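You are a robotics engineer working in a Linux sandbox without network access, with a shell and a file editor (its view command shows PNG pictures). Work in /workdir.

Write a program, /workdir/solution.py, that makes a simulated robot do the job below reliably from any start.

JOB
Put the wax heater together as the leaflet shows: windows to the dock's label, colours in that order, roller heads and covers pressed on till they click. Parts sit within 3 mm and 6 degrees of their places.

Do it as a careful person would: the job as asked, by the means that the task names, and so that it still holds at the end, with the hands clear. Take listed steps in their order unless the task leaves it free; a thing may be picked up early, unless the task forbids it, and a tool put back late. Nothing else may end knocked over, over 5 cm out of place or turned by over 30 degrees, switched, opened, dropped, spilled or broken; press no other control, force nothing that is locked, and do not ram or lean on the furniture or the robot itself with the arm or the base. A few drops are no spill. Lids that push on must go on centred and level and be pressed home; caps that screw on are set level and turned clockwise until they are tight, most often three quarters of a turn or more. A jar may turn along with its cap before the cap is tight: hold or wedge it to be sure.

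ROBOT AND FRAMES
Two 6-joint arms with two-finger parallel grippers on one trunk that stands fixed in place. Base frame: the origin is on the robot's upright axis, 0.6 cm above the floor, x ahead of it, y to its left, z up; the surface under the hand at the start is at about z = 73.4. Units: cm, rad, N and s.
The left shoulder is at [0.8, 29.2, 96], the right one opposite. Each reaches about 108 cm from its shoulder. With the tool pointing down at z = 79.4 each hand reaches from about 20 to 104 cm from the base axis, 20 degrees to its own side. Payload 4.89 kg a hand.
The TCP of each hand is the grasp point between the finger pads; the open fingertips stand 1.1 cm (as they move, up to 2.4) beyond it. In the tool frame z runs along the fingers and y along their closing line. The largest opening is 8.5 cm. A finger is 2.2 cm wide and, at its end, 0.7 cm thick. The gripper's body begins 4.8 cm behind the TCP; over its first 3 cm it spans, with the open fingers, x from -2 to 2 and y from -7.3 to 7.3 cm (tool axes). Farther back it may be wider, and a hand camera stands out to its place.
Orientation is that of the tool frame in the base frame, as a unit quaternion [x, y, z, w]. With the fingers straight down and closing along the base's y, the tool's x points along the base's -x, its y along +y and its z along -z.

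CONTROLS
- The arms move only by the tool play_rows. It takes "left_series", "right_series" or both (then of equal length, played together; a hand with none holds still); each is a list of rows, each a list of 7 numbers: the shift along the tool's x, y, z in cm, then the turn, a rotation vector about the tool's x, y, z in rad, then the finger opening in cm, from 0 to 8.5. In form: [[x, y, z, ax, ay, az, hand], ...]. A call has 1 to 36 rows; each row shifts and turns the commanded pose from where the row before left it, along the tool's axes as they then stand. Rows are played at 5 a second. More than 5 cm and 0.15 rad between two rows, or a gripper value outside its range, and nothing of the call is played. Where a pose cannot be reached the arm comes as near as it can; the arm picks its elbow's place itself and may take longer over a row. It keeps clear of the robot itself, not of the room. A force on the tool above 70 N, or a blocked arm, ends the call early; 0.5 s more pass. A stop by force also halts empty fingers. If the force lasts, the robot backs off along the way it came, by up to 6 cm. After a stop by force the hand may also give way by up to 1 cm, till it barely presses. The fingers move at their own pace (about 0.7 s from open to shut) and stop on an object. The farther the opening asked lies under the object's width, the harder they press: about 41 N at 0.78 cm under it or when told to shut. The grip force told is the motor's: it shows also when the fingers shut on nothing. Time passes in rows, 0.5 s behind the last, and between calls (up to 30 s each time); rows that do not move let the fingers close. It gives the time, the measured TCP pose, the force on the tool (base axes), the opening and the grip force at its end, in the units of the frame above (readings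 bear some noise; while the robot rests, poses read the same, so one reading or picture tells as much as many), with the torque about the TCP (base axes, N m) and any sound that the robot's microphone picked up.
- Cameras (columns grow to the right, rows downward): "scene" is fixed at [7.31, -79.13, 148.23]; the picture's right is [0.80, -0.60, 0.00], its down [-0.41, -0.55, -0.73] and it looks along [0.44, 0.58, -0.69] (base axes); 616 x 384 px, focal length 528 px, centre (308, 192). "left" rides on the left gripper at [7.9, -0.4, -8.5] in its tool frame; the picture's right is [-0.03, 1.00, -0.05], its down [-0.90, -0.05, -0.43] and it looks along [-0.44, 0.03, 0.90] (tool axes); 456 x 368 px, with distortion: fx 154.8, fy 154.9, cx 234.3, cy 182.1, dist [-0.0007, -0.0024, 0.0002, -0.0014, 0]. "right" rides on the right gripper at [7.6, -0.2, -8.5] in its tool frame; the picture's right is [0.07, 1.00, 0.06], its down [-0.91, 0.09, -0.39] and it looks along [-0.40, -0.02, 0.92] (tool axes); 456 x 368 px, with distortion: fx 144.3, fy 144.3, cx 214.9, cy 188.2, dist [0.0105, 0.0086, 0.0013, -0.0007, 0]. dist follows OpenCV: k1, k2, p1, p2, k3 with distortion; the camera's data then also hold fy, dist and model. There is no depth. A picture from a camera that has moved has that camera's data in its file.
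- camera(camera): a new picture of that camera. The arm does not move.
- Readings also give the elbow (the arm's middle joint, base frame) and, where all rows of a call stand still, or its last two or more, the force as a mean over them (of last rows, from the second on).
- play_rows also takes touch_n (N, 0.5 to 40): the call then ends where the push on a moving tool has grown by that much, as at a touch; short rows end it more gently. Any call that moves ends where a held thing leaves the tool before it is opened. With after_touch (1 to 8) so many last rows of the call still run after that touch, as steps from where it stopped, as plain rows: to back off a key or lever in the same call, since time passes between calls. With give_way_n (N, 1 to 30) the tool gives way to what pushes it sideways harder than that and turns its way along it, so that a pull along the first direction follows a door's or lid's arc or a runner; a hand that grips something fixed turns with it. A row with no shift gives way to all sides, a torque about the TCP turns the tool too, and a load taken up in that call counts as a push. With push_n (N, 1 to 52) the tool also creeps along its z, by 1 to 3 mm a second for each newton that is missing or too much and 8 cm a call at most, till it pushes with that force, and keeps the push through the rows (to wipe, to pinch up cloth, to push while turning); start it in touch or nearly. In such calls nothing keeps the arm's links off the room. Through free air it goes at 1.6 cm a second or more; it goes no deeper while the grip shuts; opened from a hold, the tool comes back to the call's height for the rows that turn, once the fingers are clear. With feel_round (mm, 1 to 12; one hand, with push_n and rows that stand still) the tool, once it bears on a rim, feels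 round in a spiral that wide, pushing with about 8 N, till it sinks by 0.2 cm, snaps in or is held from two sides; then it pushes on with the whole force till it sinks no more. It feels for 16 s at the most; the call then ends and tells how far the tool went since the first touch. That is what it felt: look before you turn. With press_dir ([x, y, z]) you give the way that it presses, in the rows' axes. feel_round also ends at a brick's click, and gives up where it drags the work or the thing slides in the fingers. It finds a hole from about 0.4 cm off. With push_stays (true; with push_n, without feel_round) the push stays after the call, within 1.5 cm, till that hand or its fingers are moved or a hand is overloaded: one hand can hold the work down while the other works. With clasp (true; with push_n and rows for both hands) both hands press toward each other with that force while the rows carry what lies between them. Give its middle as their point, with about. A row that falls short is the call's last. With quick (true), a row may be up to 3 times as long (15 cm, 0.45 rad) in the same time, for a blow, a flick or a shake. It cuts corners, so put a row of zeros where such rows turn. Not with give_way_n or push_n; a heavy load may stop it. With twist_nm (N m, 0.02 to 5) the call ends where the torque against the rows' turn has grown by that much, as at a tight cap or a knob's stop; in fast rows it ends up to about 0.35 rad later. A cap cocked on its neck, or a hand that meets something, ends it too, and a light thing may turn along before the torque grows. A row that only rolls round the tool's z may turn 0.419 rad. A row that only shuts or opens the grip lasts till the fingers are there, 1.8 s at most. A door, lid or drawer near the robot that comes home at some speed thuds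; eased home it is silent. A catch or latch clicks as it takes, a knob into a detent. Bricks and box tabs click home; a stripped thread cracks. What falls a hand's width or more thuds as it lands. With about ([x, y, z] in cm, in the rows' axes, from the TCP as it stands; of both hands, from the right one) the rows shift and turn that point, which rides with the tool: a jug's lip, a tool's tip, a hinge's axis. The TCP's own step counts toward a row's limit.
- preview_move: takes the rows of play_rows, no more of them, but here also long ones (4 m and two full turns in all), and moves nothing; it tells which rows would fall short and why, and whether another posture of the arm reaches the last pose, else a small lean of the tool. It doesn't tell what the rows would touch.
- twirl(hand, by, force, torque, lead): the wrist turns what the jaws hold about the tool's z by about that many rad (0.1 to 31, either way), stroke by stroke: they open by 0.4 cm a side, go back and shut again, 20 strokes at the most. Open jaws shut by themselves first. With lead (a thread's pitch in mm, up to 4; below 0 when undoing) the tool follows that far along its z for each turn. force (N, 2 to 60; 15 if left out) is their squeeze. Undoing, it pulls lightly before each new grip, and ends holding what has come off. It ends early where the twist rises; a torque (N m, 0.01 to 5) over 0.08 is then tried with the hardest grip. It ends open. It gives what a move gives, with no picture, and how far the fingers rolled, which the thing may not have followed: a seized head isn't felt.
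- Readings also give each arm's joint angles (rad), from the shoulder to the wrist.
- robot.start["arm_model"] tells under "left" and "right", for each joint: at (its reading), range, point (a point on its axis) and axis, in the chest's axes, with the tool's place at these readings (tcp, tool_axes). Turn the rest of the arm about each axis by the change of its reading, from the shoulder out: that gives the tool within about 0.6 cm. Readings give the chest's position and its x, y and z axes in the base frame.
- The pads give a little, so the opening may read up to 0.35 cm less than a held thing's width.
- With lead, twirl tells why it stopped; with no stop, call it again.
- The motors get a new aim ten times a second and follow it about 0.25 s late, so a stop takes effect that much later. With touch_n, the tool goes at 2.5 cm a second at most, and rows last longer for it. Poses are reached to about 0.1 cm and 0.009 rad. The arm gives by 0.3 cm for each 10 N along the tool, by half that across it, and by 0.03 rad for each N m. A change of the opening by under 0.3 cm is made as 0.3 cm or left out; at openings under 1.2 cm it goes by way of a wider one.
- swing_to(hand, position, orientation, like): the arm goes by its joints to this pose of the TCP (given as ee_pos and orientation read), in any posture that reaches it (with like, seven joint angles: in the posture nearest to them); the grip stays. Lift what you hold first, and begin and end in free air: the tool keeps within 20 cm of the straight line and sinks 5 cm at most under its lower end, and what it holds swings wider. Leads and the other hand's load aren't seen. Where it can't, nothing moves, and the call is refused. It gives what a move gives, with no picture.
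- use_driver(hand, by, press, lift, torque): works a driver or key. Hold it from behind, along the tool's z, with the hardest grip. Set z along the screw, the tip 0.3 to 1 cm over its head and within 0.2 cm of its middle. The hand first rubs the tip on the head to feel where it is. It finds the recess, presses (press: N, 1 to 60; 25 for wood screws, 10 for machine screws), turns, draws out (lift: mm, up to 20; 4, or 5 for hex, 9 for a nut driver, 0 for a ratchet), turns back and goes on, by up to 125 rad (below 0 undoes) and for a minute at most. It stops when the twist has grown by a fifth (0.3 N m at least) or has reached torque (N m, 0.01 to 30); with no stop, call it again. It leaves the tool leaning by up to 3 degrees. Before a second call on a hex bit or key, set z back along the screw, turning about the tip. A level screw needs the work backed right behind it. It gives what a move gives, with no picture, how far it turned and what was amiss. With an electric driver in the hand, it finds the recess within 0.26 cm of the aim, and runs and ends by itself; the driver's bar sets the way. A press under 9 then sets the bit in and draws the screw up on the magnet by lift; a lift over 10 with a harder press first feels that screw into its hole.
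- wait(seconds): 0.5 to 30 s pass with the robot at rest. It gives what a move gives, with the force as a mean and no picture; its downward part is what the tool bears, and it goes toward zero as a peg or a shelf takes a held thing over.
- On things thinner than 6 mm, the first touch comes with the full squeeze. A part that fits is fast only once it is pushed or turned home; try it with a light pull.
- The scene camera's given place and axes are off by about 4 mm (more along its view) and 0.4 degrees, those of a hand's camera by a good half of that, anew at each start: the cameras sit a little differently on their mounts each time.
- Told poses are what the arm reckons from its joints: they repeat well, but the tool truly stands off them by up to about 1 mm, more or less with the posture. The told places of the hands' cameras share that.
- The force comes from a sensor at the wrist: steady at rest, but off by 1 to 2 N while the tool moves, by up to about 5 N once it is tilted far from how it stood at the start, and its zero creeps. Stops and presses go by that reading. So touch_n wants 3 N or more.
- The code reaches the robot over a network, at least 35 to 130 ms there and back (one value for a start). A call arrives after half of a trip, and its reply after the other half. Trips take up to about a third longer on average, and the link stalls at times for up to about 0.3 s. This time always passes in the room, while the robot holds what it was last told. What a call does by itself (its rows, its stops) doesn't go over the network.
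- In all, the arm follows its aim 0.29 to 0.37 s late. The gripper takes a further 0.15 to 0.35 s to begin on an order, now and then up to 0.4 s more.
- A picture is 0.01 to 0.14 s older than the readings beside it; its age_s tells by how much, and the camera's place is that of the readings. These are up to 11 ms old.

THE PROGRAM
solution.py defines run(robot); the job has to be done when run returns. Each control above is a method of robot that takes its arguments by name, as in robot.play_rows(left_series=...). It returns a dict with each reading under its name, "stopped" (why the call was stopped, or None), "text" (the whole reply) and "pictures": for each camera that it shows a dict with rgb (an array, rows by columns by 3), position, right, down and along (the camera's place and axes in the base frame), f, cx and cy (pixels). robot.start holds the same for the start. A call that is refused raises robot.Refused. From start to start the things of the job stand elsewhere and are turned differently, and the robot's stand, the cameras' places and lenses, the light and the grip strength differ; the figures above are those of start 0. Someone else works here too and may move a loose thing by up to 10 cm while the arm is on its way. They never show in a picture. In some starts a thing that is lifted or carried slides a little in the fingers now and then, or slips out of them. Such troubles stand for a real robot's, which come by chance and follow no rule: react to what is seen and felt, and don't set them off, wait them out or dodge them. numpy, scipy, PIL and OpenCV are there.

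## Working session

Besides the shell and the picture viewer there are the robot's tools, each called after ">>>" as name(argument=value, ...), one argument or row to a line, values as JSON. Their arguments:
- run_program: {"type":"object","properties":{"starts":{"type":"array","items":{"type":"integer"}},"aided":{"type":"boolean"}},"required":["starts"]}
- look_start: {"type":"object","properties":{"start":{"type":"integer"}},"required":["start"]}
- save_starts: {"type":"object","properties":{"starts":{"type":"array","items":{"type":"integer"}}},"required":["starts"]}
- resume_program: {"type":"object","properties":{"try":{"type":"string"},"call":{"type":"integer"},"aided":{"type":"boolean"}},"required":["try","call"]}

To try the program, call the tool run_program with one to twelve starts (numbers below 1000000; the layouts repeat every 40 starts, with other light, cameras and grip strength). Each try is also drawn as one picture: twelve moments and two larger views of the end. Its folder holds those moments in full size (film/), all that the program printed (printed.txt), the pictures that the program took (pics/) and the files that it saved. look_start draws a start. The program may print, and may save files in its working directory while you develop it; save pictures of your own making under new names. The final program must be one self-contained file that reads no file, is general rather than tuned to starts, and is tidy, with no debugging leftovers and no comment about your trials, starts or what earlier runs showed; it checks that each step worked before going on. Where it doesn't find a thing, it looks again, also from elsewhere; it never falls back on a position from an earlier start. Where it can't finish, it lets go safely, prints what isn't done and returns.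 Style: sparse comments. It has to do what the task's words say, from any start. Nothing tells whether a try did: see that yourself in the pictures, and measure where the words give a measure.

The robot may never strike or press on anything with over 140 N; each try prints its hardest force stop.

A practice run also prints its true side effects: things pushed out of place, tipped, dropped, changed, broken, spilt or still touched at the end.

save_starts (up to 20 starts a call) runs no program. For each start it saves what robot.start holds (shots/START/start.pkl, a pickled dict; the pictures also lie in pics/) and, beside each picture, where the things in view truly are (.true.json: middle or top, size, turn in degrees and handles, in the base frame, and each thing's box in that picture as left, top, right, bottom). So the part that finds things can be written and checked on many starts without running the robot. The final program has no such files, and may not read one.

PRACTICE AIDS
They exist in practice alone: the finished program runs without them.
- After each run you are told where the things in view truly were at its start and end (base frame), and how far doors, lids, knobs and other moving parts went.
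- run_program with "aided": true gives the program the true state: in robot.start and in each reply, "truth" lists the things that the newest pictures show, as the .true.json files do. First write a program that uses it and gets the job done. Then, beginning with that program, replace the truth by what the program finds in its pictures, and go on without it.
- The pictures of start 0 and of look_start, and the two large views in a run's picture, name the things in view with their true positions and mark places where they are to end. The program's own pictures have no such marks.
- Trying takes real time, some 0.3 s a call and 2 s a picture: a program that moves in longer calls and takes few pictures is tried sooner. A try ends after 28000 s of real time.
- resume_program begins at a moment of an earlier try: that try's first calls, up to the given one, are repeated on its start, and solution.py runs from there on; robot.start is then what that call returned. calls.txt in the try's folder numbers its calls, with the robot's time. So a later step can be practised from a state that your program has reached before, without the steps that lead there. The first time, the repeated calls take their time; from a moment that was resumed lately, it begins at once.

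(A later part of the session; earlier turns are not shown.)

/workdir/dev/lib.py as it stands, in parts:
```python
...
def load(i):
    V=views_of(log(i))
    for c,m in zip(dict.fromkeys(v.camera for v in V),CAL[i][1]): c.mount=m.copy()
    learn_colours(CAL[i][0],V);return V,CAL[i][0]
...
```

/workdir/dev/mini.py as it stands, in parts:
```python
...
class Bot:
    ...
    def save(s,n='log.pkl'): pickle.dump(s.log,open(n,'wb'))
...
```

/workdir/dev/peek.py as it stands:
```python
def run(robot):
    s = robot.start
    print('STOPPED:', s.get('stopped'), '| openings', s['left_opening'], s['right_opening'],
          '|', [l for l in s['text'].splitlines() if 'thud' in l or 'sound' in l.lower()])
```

>>> resume_program(
  try="runs/036_start220",
  call=217,
)

```text
start 220: the program ran to its end; ended at 531 s after 0 calls; force stops 0; side effects: none; picture: runs/044_start220/film.png
truly, at the start (base frame, cm): cartridge heater middle [26.1, 35.8, 77.4], turned -86.0 degrees; yellow wax cartridge middle [40.2, -35.8, 80.2], turned -159.0 degrees; cartridge heater middle [50.6, 22.6, 81.1], turned 4.0 degrees; pink wax cartridge middle [52.7, -39.3, 76.9], turned -171.0 degrees; cartridge heater middle [46.2, 32.5, 79.9], turned -165.0 degrees; green wax cartridge middle [39.4, -11.1, 81.4], turned -150.0 degrees; roller head middle [35.4, 18.5, 76.9], turned 4.0 degrees; dust cover middle [28.8, -20.8, 77.5], turned 50.0 degrees; roller head middle [32.2, 2.5, 76.9], turned -162.0 degrees; dust cover middle [43.7, 18.0, 77.5], turned 116.0 degrees; roller head middle [57.1, 7.3, 76.9], turned -36.0 degrees; dust cover middle [58.1, -10.2, 77.5], turned -123.0 degrees; wax heater leaflet middle [73.5, -1.0, 87.8], turned -87.0 degrees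; towel middle [70.0, 37.6, 77.0], its own corners [[79.7, 41.8, 76.8], [76.7, 31.6, 74.8], [77.0, 32.7, 75.4], [63.0, 49.5, 75.7]], 23% lying open; heater dock middle [47.4, -0.7, 77.6], turned -85.0 degrees; black job board middle [43.0, -1.1, 76.3], turned -85.0 degrees
truly, at the end (base frame, cm): cartridge heater middle [48.2, -8.3, 82.3], turned -85.0 degrees; yellow wax cartridge middle [46.6, -38.9, 75.7], turned -148.0 degrees; cartridge heater middle [47.5, -0.7, 82.3], turned -85.0 degrees; pink wax cartridge middle [53.0, -39.3, 76.9], turned -85.0 degrees; cartridge heater middle [46.8, 6.9, 82.3], turned -85.0 degrees; green wax cartridge middle [48.3, -8.3, 85.0], turned -85.0 degrees; roller head middle [32.6, 9.7, 76.9], turned -1.0 degrees; dust cover middle [28.8, -20.8, 77.5], turned 50.0 degrees; roller head middle [32.2, 2.5, 76.9], turned -162.0 degrees; dust cover middle [43.7, 18.0, 77.5], turned 116.0 degrees; roller head middle [57.1, 7.3, 76.9], turned -36.0 degrees; dust cover middle [58.1, -10.2, 77.5], turned -123.0 degrees; heater dock middle [47.5, -0.7, 77.6], turned -85.0 degrees; black job board middle [43.0, -1.1, 76.3], turned -85.0 degrees; wax heater leaflet middle [73.5, -1.0, 87.8], turned -87.0 degrees
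STOPPED: stopped in row 10 (right hand): the held thing left the tool; the commanded pose is now the measured one | openings 3.74 0.0 | []
```

>>> resume_program(
  try="runs/036_start220",
  call=258,
)

```text
start 220: the program ran to its end; ended at 656 s after 0 calls; force stops 1, the hardest at 97 N; side effects: none; picture: runs/045_start220/film.png
truly, at the start (base frame, cm): cartridge heater middle [26.1, 35.8, 77.4], turned -86.0 degrees; yellow wax cartridge middle [40.2, -35.8, 80.2], turned -159.0 degrees; cartridge heater middle [50.6, 22.6, 81.1], turned 4.0 degrees; pink wax cartridge middle [52.7, -39.3, 76.9], turned -171.0 degrees; cartridge heater middle [46.2, 32.5, 79.9], turned -165.0 degrees; green wax cartridge middle [39.4, -11.1, 81.4], turned -150.0 degrees; roller head middle [35.4, 18.5, 76.9], turned 4.0 degrees; dust cover middle [28.8, -20.8, 77.5], turned 50.0 degrees; roller head middle [32.2, 2.5, 76.9], turned -162.0 degrees; dust cover middle [43.7, 18.0, 77.5], turned 116.0 degrees; roller head middle [57.1, 7.3, 76.9], turned -36.0 degrees; dust cover middle [58.1, -10.2, 77.5], turned -123.0 degrees; wax heater leaflet middle [73.5, -1.0, 87.8], turned -87.0 degrees; towel middle [70.0, 37.6, 77.0], its own corners [[79.7, 41.8, 76.8], [76.7, 31.6, 74.8], [77.0, 32.7, 75.4], [63.0, 49.5, 75.7]], 23% lying open; heater dock middle [47.4, -0.7, 77.6], turned -85.0 degrees; black job board middle [43.0, -1.1, 76.3], turned -85.0 degrees
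truly, at the end (base frame, cm): cartridge heater middle [48.1, -8.3, 82.3], turned -85.0 degrees; yellow wax cartridge middle [50.1, 27.4, 76.9], turned 168.0 degrees; cartridge heater middle [47.5, -0.7, 82.3], turned -85.0 degrees; pink wax cartridge middle [52.7, -39.3, 76.9], turned -171.0 degrees; cartridge heater middle [46.8, 6.8, 82.3], turned -85.0 degrees; green wax cartridge middle [48.2, -8.3, 85.0], turned -85.0 degrees; roller head middle [32.6, 9.7, 76.9], turned -1.0 degrees; dust cover middle [28.8, -20.8, 77.5], turned 50.0 degrees; roller head middle [32.2, 2.5, 76.9], turned -162.0 degrees; dust cover middle [34.9, 27.2, 77.5], turned -175.0 degrees; roller head middle [57.1, 7.3, 76.9], turned -36.0 degrees; dust cover middle [58.1, -10.2, 77.5], turned -123.0 degrees; heater dock middle [47.5, -0.7, 77.6], turned -85.0 degrees; wax heater leaflet middle [73.5, -1.0, 87.8], turned -87.0 degrees; black job board middle [43.0, -1.1, 76.3], turned -85.0 degrees
STOPPED: None | openings 8.47 0.0 | []
```

>>> resume_program(
  try="runs/039_start228",
  call=192,
)

```text
start 228: the program ran to its end; ended at 423 s after 0 calls; force stops 0; side effects: none; picture: runs/046_start228/film.png
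truly, at the start (base frame, cm): cartridge heater middle [46.4, 20.7, 80.1], turned 64.0 degrees; yellow wax cartridge middle [60.7, -36.6, 79.2], turned -38.0 degrees; cartridge heater middle [53.8, 13.1, 80.1], turned -67.0 degrees; pink wax cartridge middle [51.6, -16.9, 80.4], turned 112.0 degrees; cartridge heater middle [53.8, 20.8, 80.1], turned 107.0 degrees; green wax cartridge middle [61.9, -27.9, 80.4], turned -87.0 degrees; roller head middle [41.7, -22.0, 75.9], turned -62.0 degrees; dust cover middle [69.6, -27.5, 76.5], turned 77.0 degrees; roller head middle [65.1, 12.4, 75.9], turned 19.0 degrees; dust cover middle [40.2, -2.2, 76.5], turned 41.0 degrees; roller head middle [65.1, 23.9, 75.9], turned -154.0 degrees; dust cover middle [70.1, -16.7, 76.5], turned 67.0 degrees; heater dock middle [58.2, -3.6, 76.6], turned -86.0 degrees; black job board middle [53.7, -4.0, 75.3], turned -86.0 degrees; towel middle [81.5, 34.2, 76.0], its own corners [[91.3, 38.2, 75.8], [88.1, 28.0, 73.9], [88.4, 29.2, 74.4], [74.7, 46.2, 74.7]], 23% lying open; wax heater leaflet middle [87.9, -10.7, 86.8], turned -89.0 degrees
truly, at the end (base frame, cm): cartridge heater middle [58.7, -11.3, 81.3], turned -86.0 degrees; yellow wax cartridge middle [60.7, -36.6, 79.2], turned -38.0 degrees; cartridge heater middle [58.2, -3.6, 81.3], turned -86.0 degrees; pink wax cartridge middle [51.6, -16.9, 80.4], turned 112.0 degrees; cartridge heater middle [57.7, 4.0, 81.3], turned -86.0 degrees; green wax cartridge middle [61.5, -21.4, 78.4], turned 94.0 degrees; roller head middle [41.7, -22.0, 75.9], turned -62.0 degrees; dust cover middle [69.6, -27.5, 76.5], turned 77.0 degrees; roller head middle [65.1, 12.4, 75.9], turned 19.0 degrees; dust cover middle [40.2, -2.2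, 76.5], turned 41.0 degrees; roller head middle [65.1, 23.9, 75.9], turned -154.0 degrees; dust cover middle [70.1, -16.7, 76.5], turned 67.0 degrees; heater dock middle [58.2, -3.6, 76.6], turned -86.0 degrees; black job board middle [53.7, -4.0, 75.3], turned -86.0 degrees; wax heater leaflet middle [87.9, -10.7, 86.8], turned -89.0 degrees
STOPPED: stopped in row 6 (right hand): the held thing left the tool; the commanded pose is now the measured one | openings 8.52 0.0 | []
```

```bash
cd /workdir && cp solution.py dev/peek.py && cp dev/solution_final_v7.py solution.py && md5sum solution.py
```

```text
3c1f8131edbc9ba2f934e6c835f4d5c6  solution.py
```

```bash
cd /workdir && python3 - <<'E'
from PIL import Image, ImageDraw
import glob,json,numpy as np,os
W=Image.new('RGB',(3*640,3*516))
for r,(d,c) in enumerate((('039_start228',[57.7,4.0,89]),('036_start217',[51.8,0.5,89]),('036_start220',[47.2,3,89.5]))):
    fs=sorted(glob.glob(f'runs/{d}/pics/*.png'))
    good=[]
    for f in fs[-7:]:
        j=json.load(open(f[:-4]+'.json')); v=np.array(c)-j['position']
        z=v@j['along']
        if z>3:
            u=j['cx']+j['f']*(v@j['right'])/z; w=j['cy']+j['f']*(v@j['down'])/z
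            if 0<u<456 and 0<w<368: good.append(f)
    for k,f in enumerate(good[-3:]):
        im=Image.open(f).convert('RGB').resize((640,516),Image.LANCZOS)
        ImageDraw.Draw(im).text((4,4),d+' '+os.path.basename(f),fill=(255,255,0))
        W.paste(im,(k*640,r*516))
W.save('/tmp/endcheck.png')
E
md5sum solution.py runs/039_start228/solution.py runs/036_start214/solution.py; python3 -m py_compile solution.py && grep -n -E "DEV|truth|open\(|pickle|\.save|imwrite" solution.py; grep -c "print(" solution.py
```

```text
3c1f8131edbc9ba2f934e6c835f4d5c6  solution.py
3c1f8131edbc9ba2f934e6c835f4d5c6  runs/039_start228/solution.py
3c1f8131edbc9ba2f934e6c835f4d5c6  runs/036_start214/solution.py
2
```

View /tmp/endcheck.png

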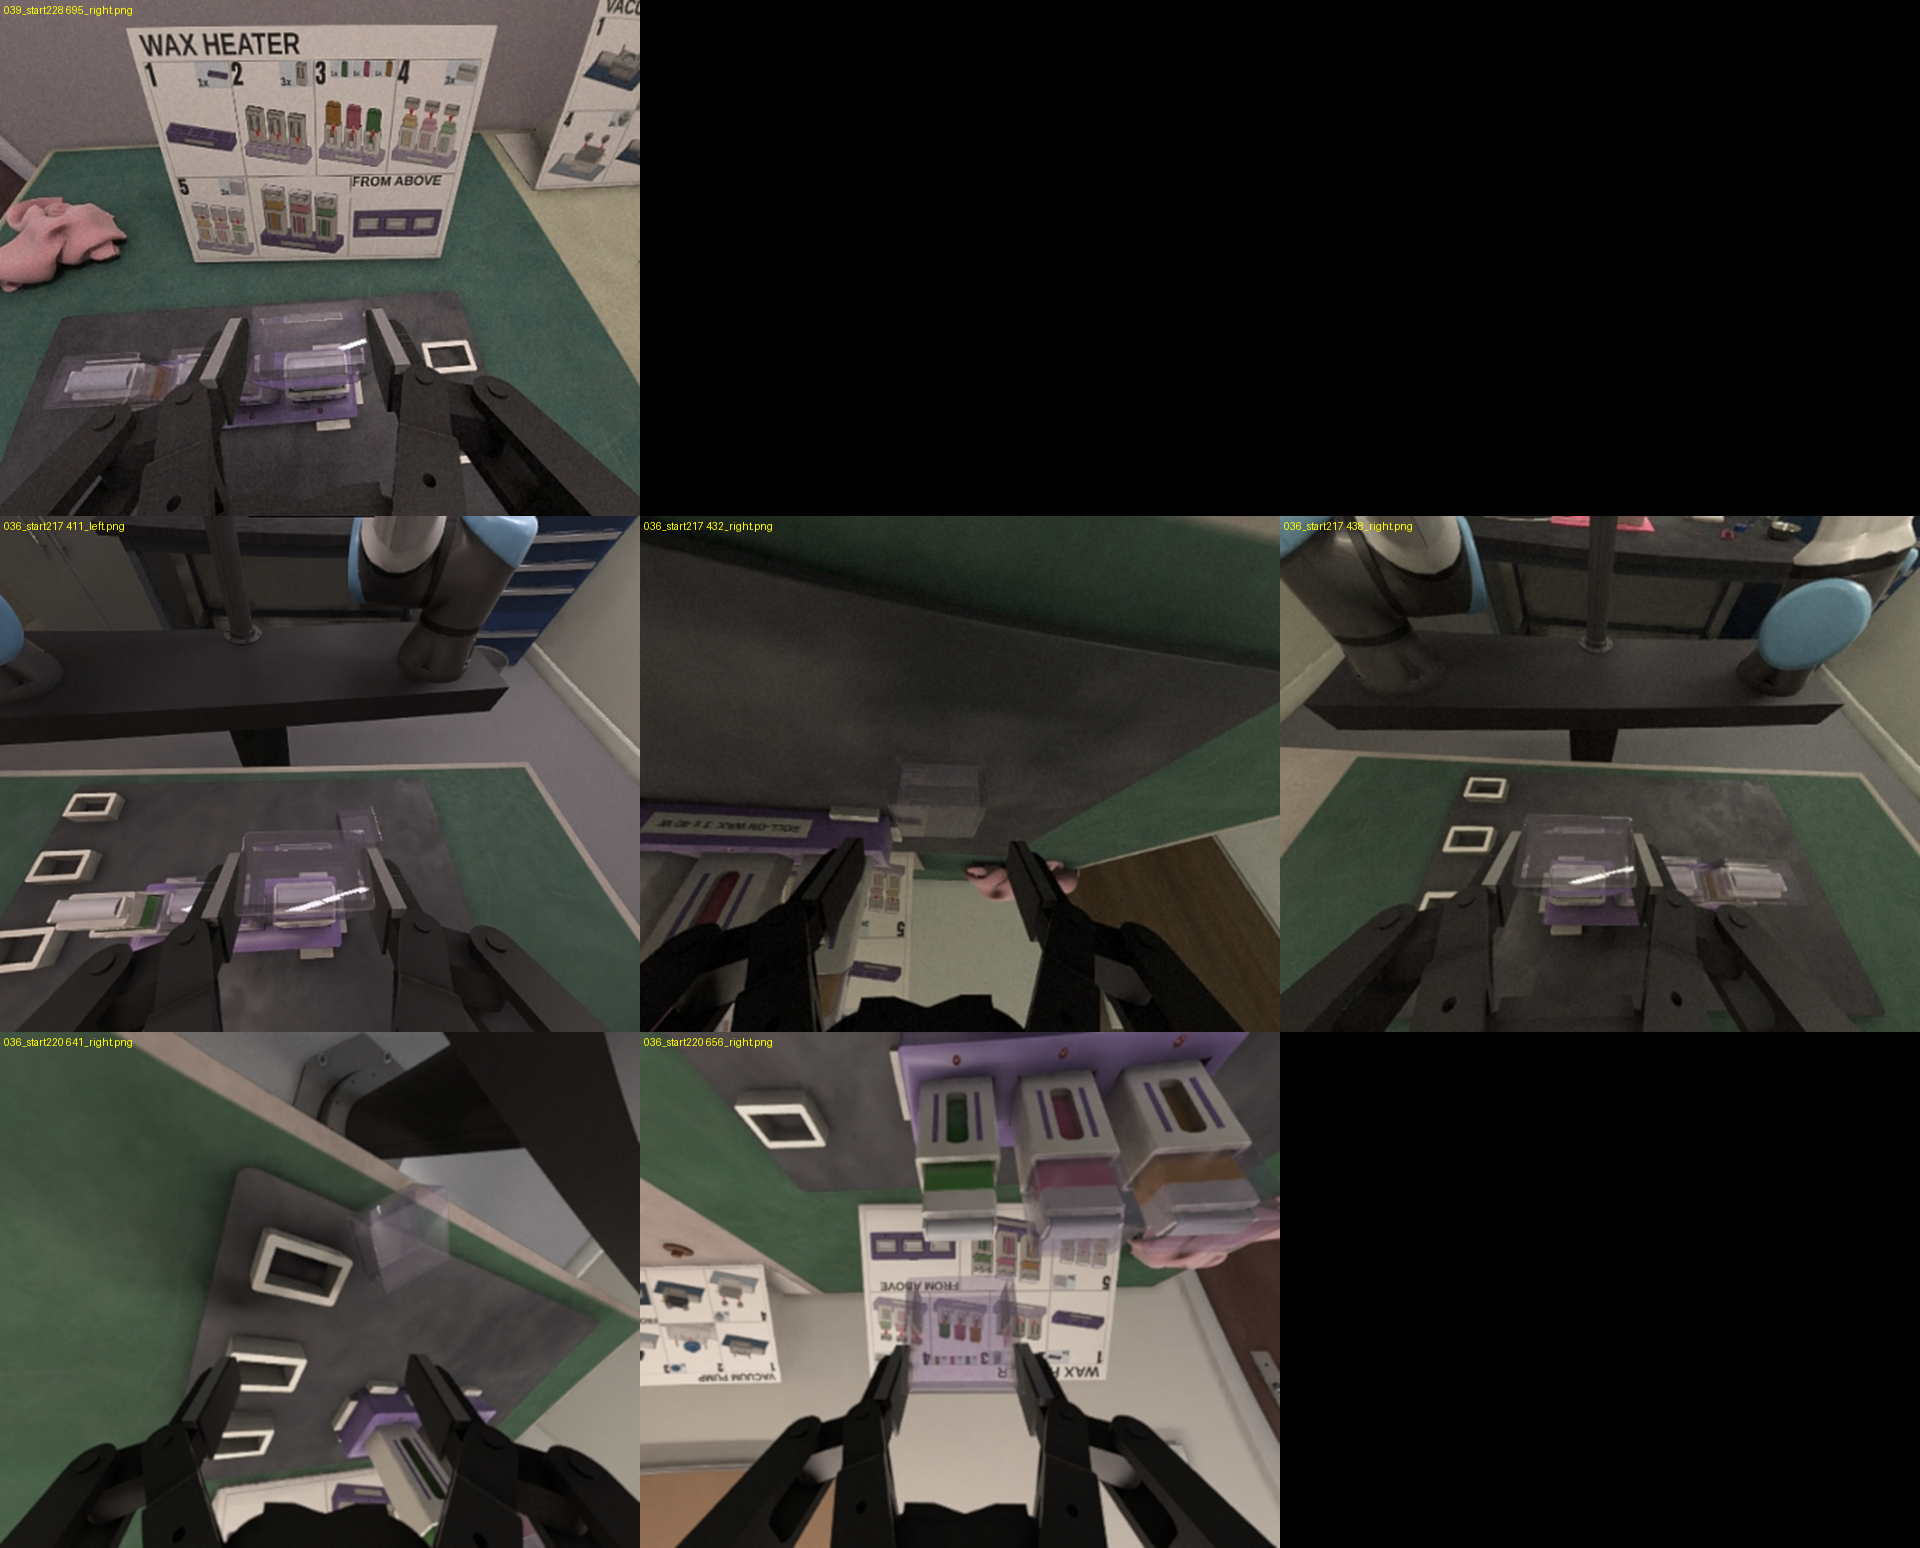

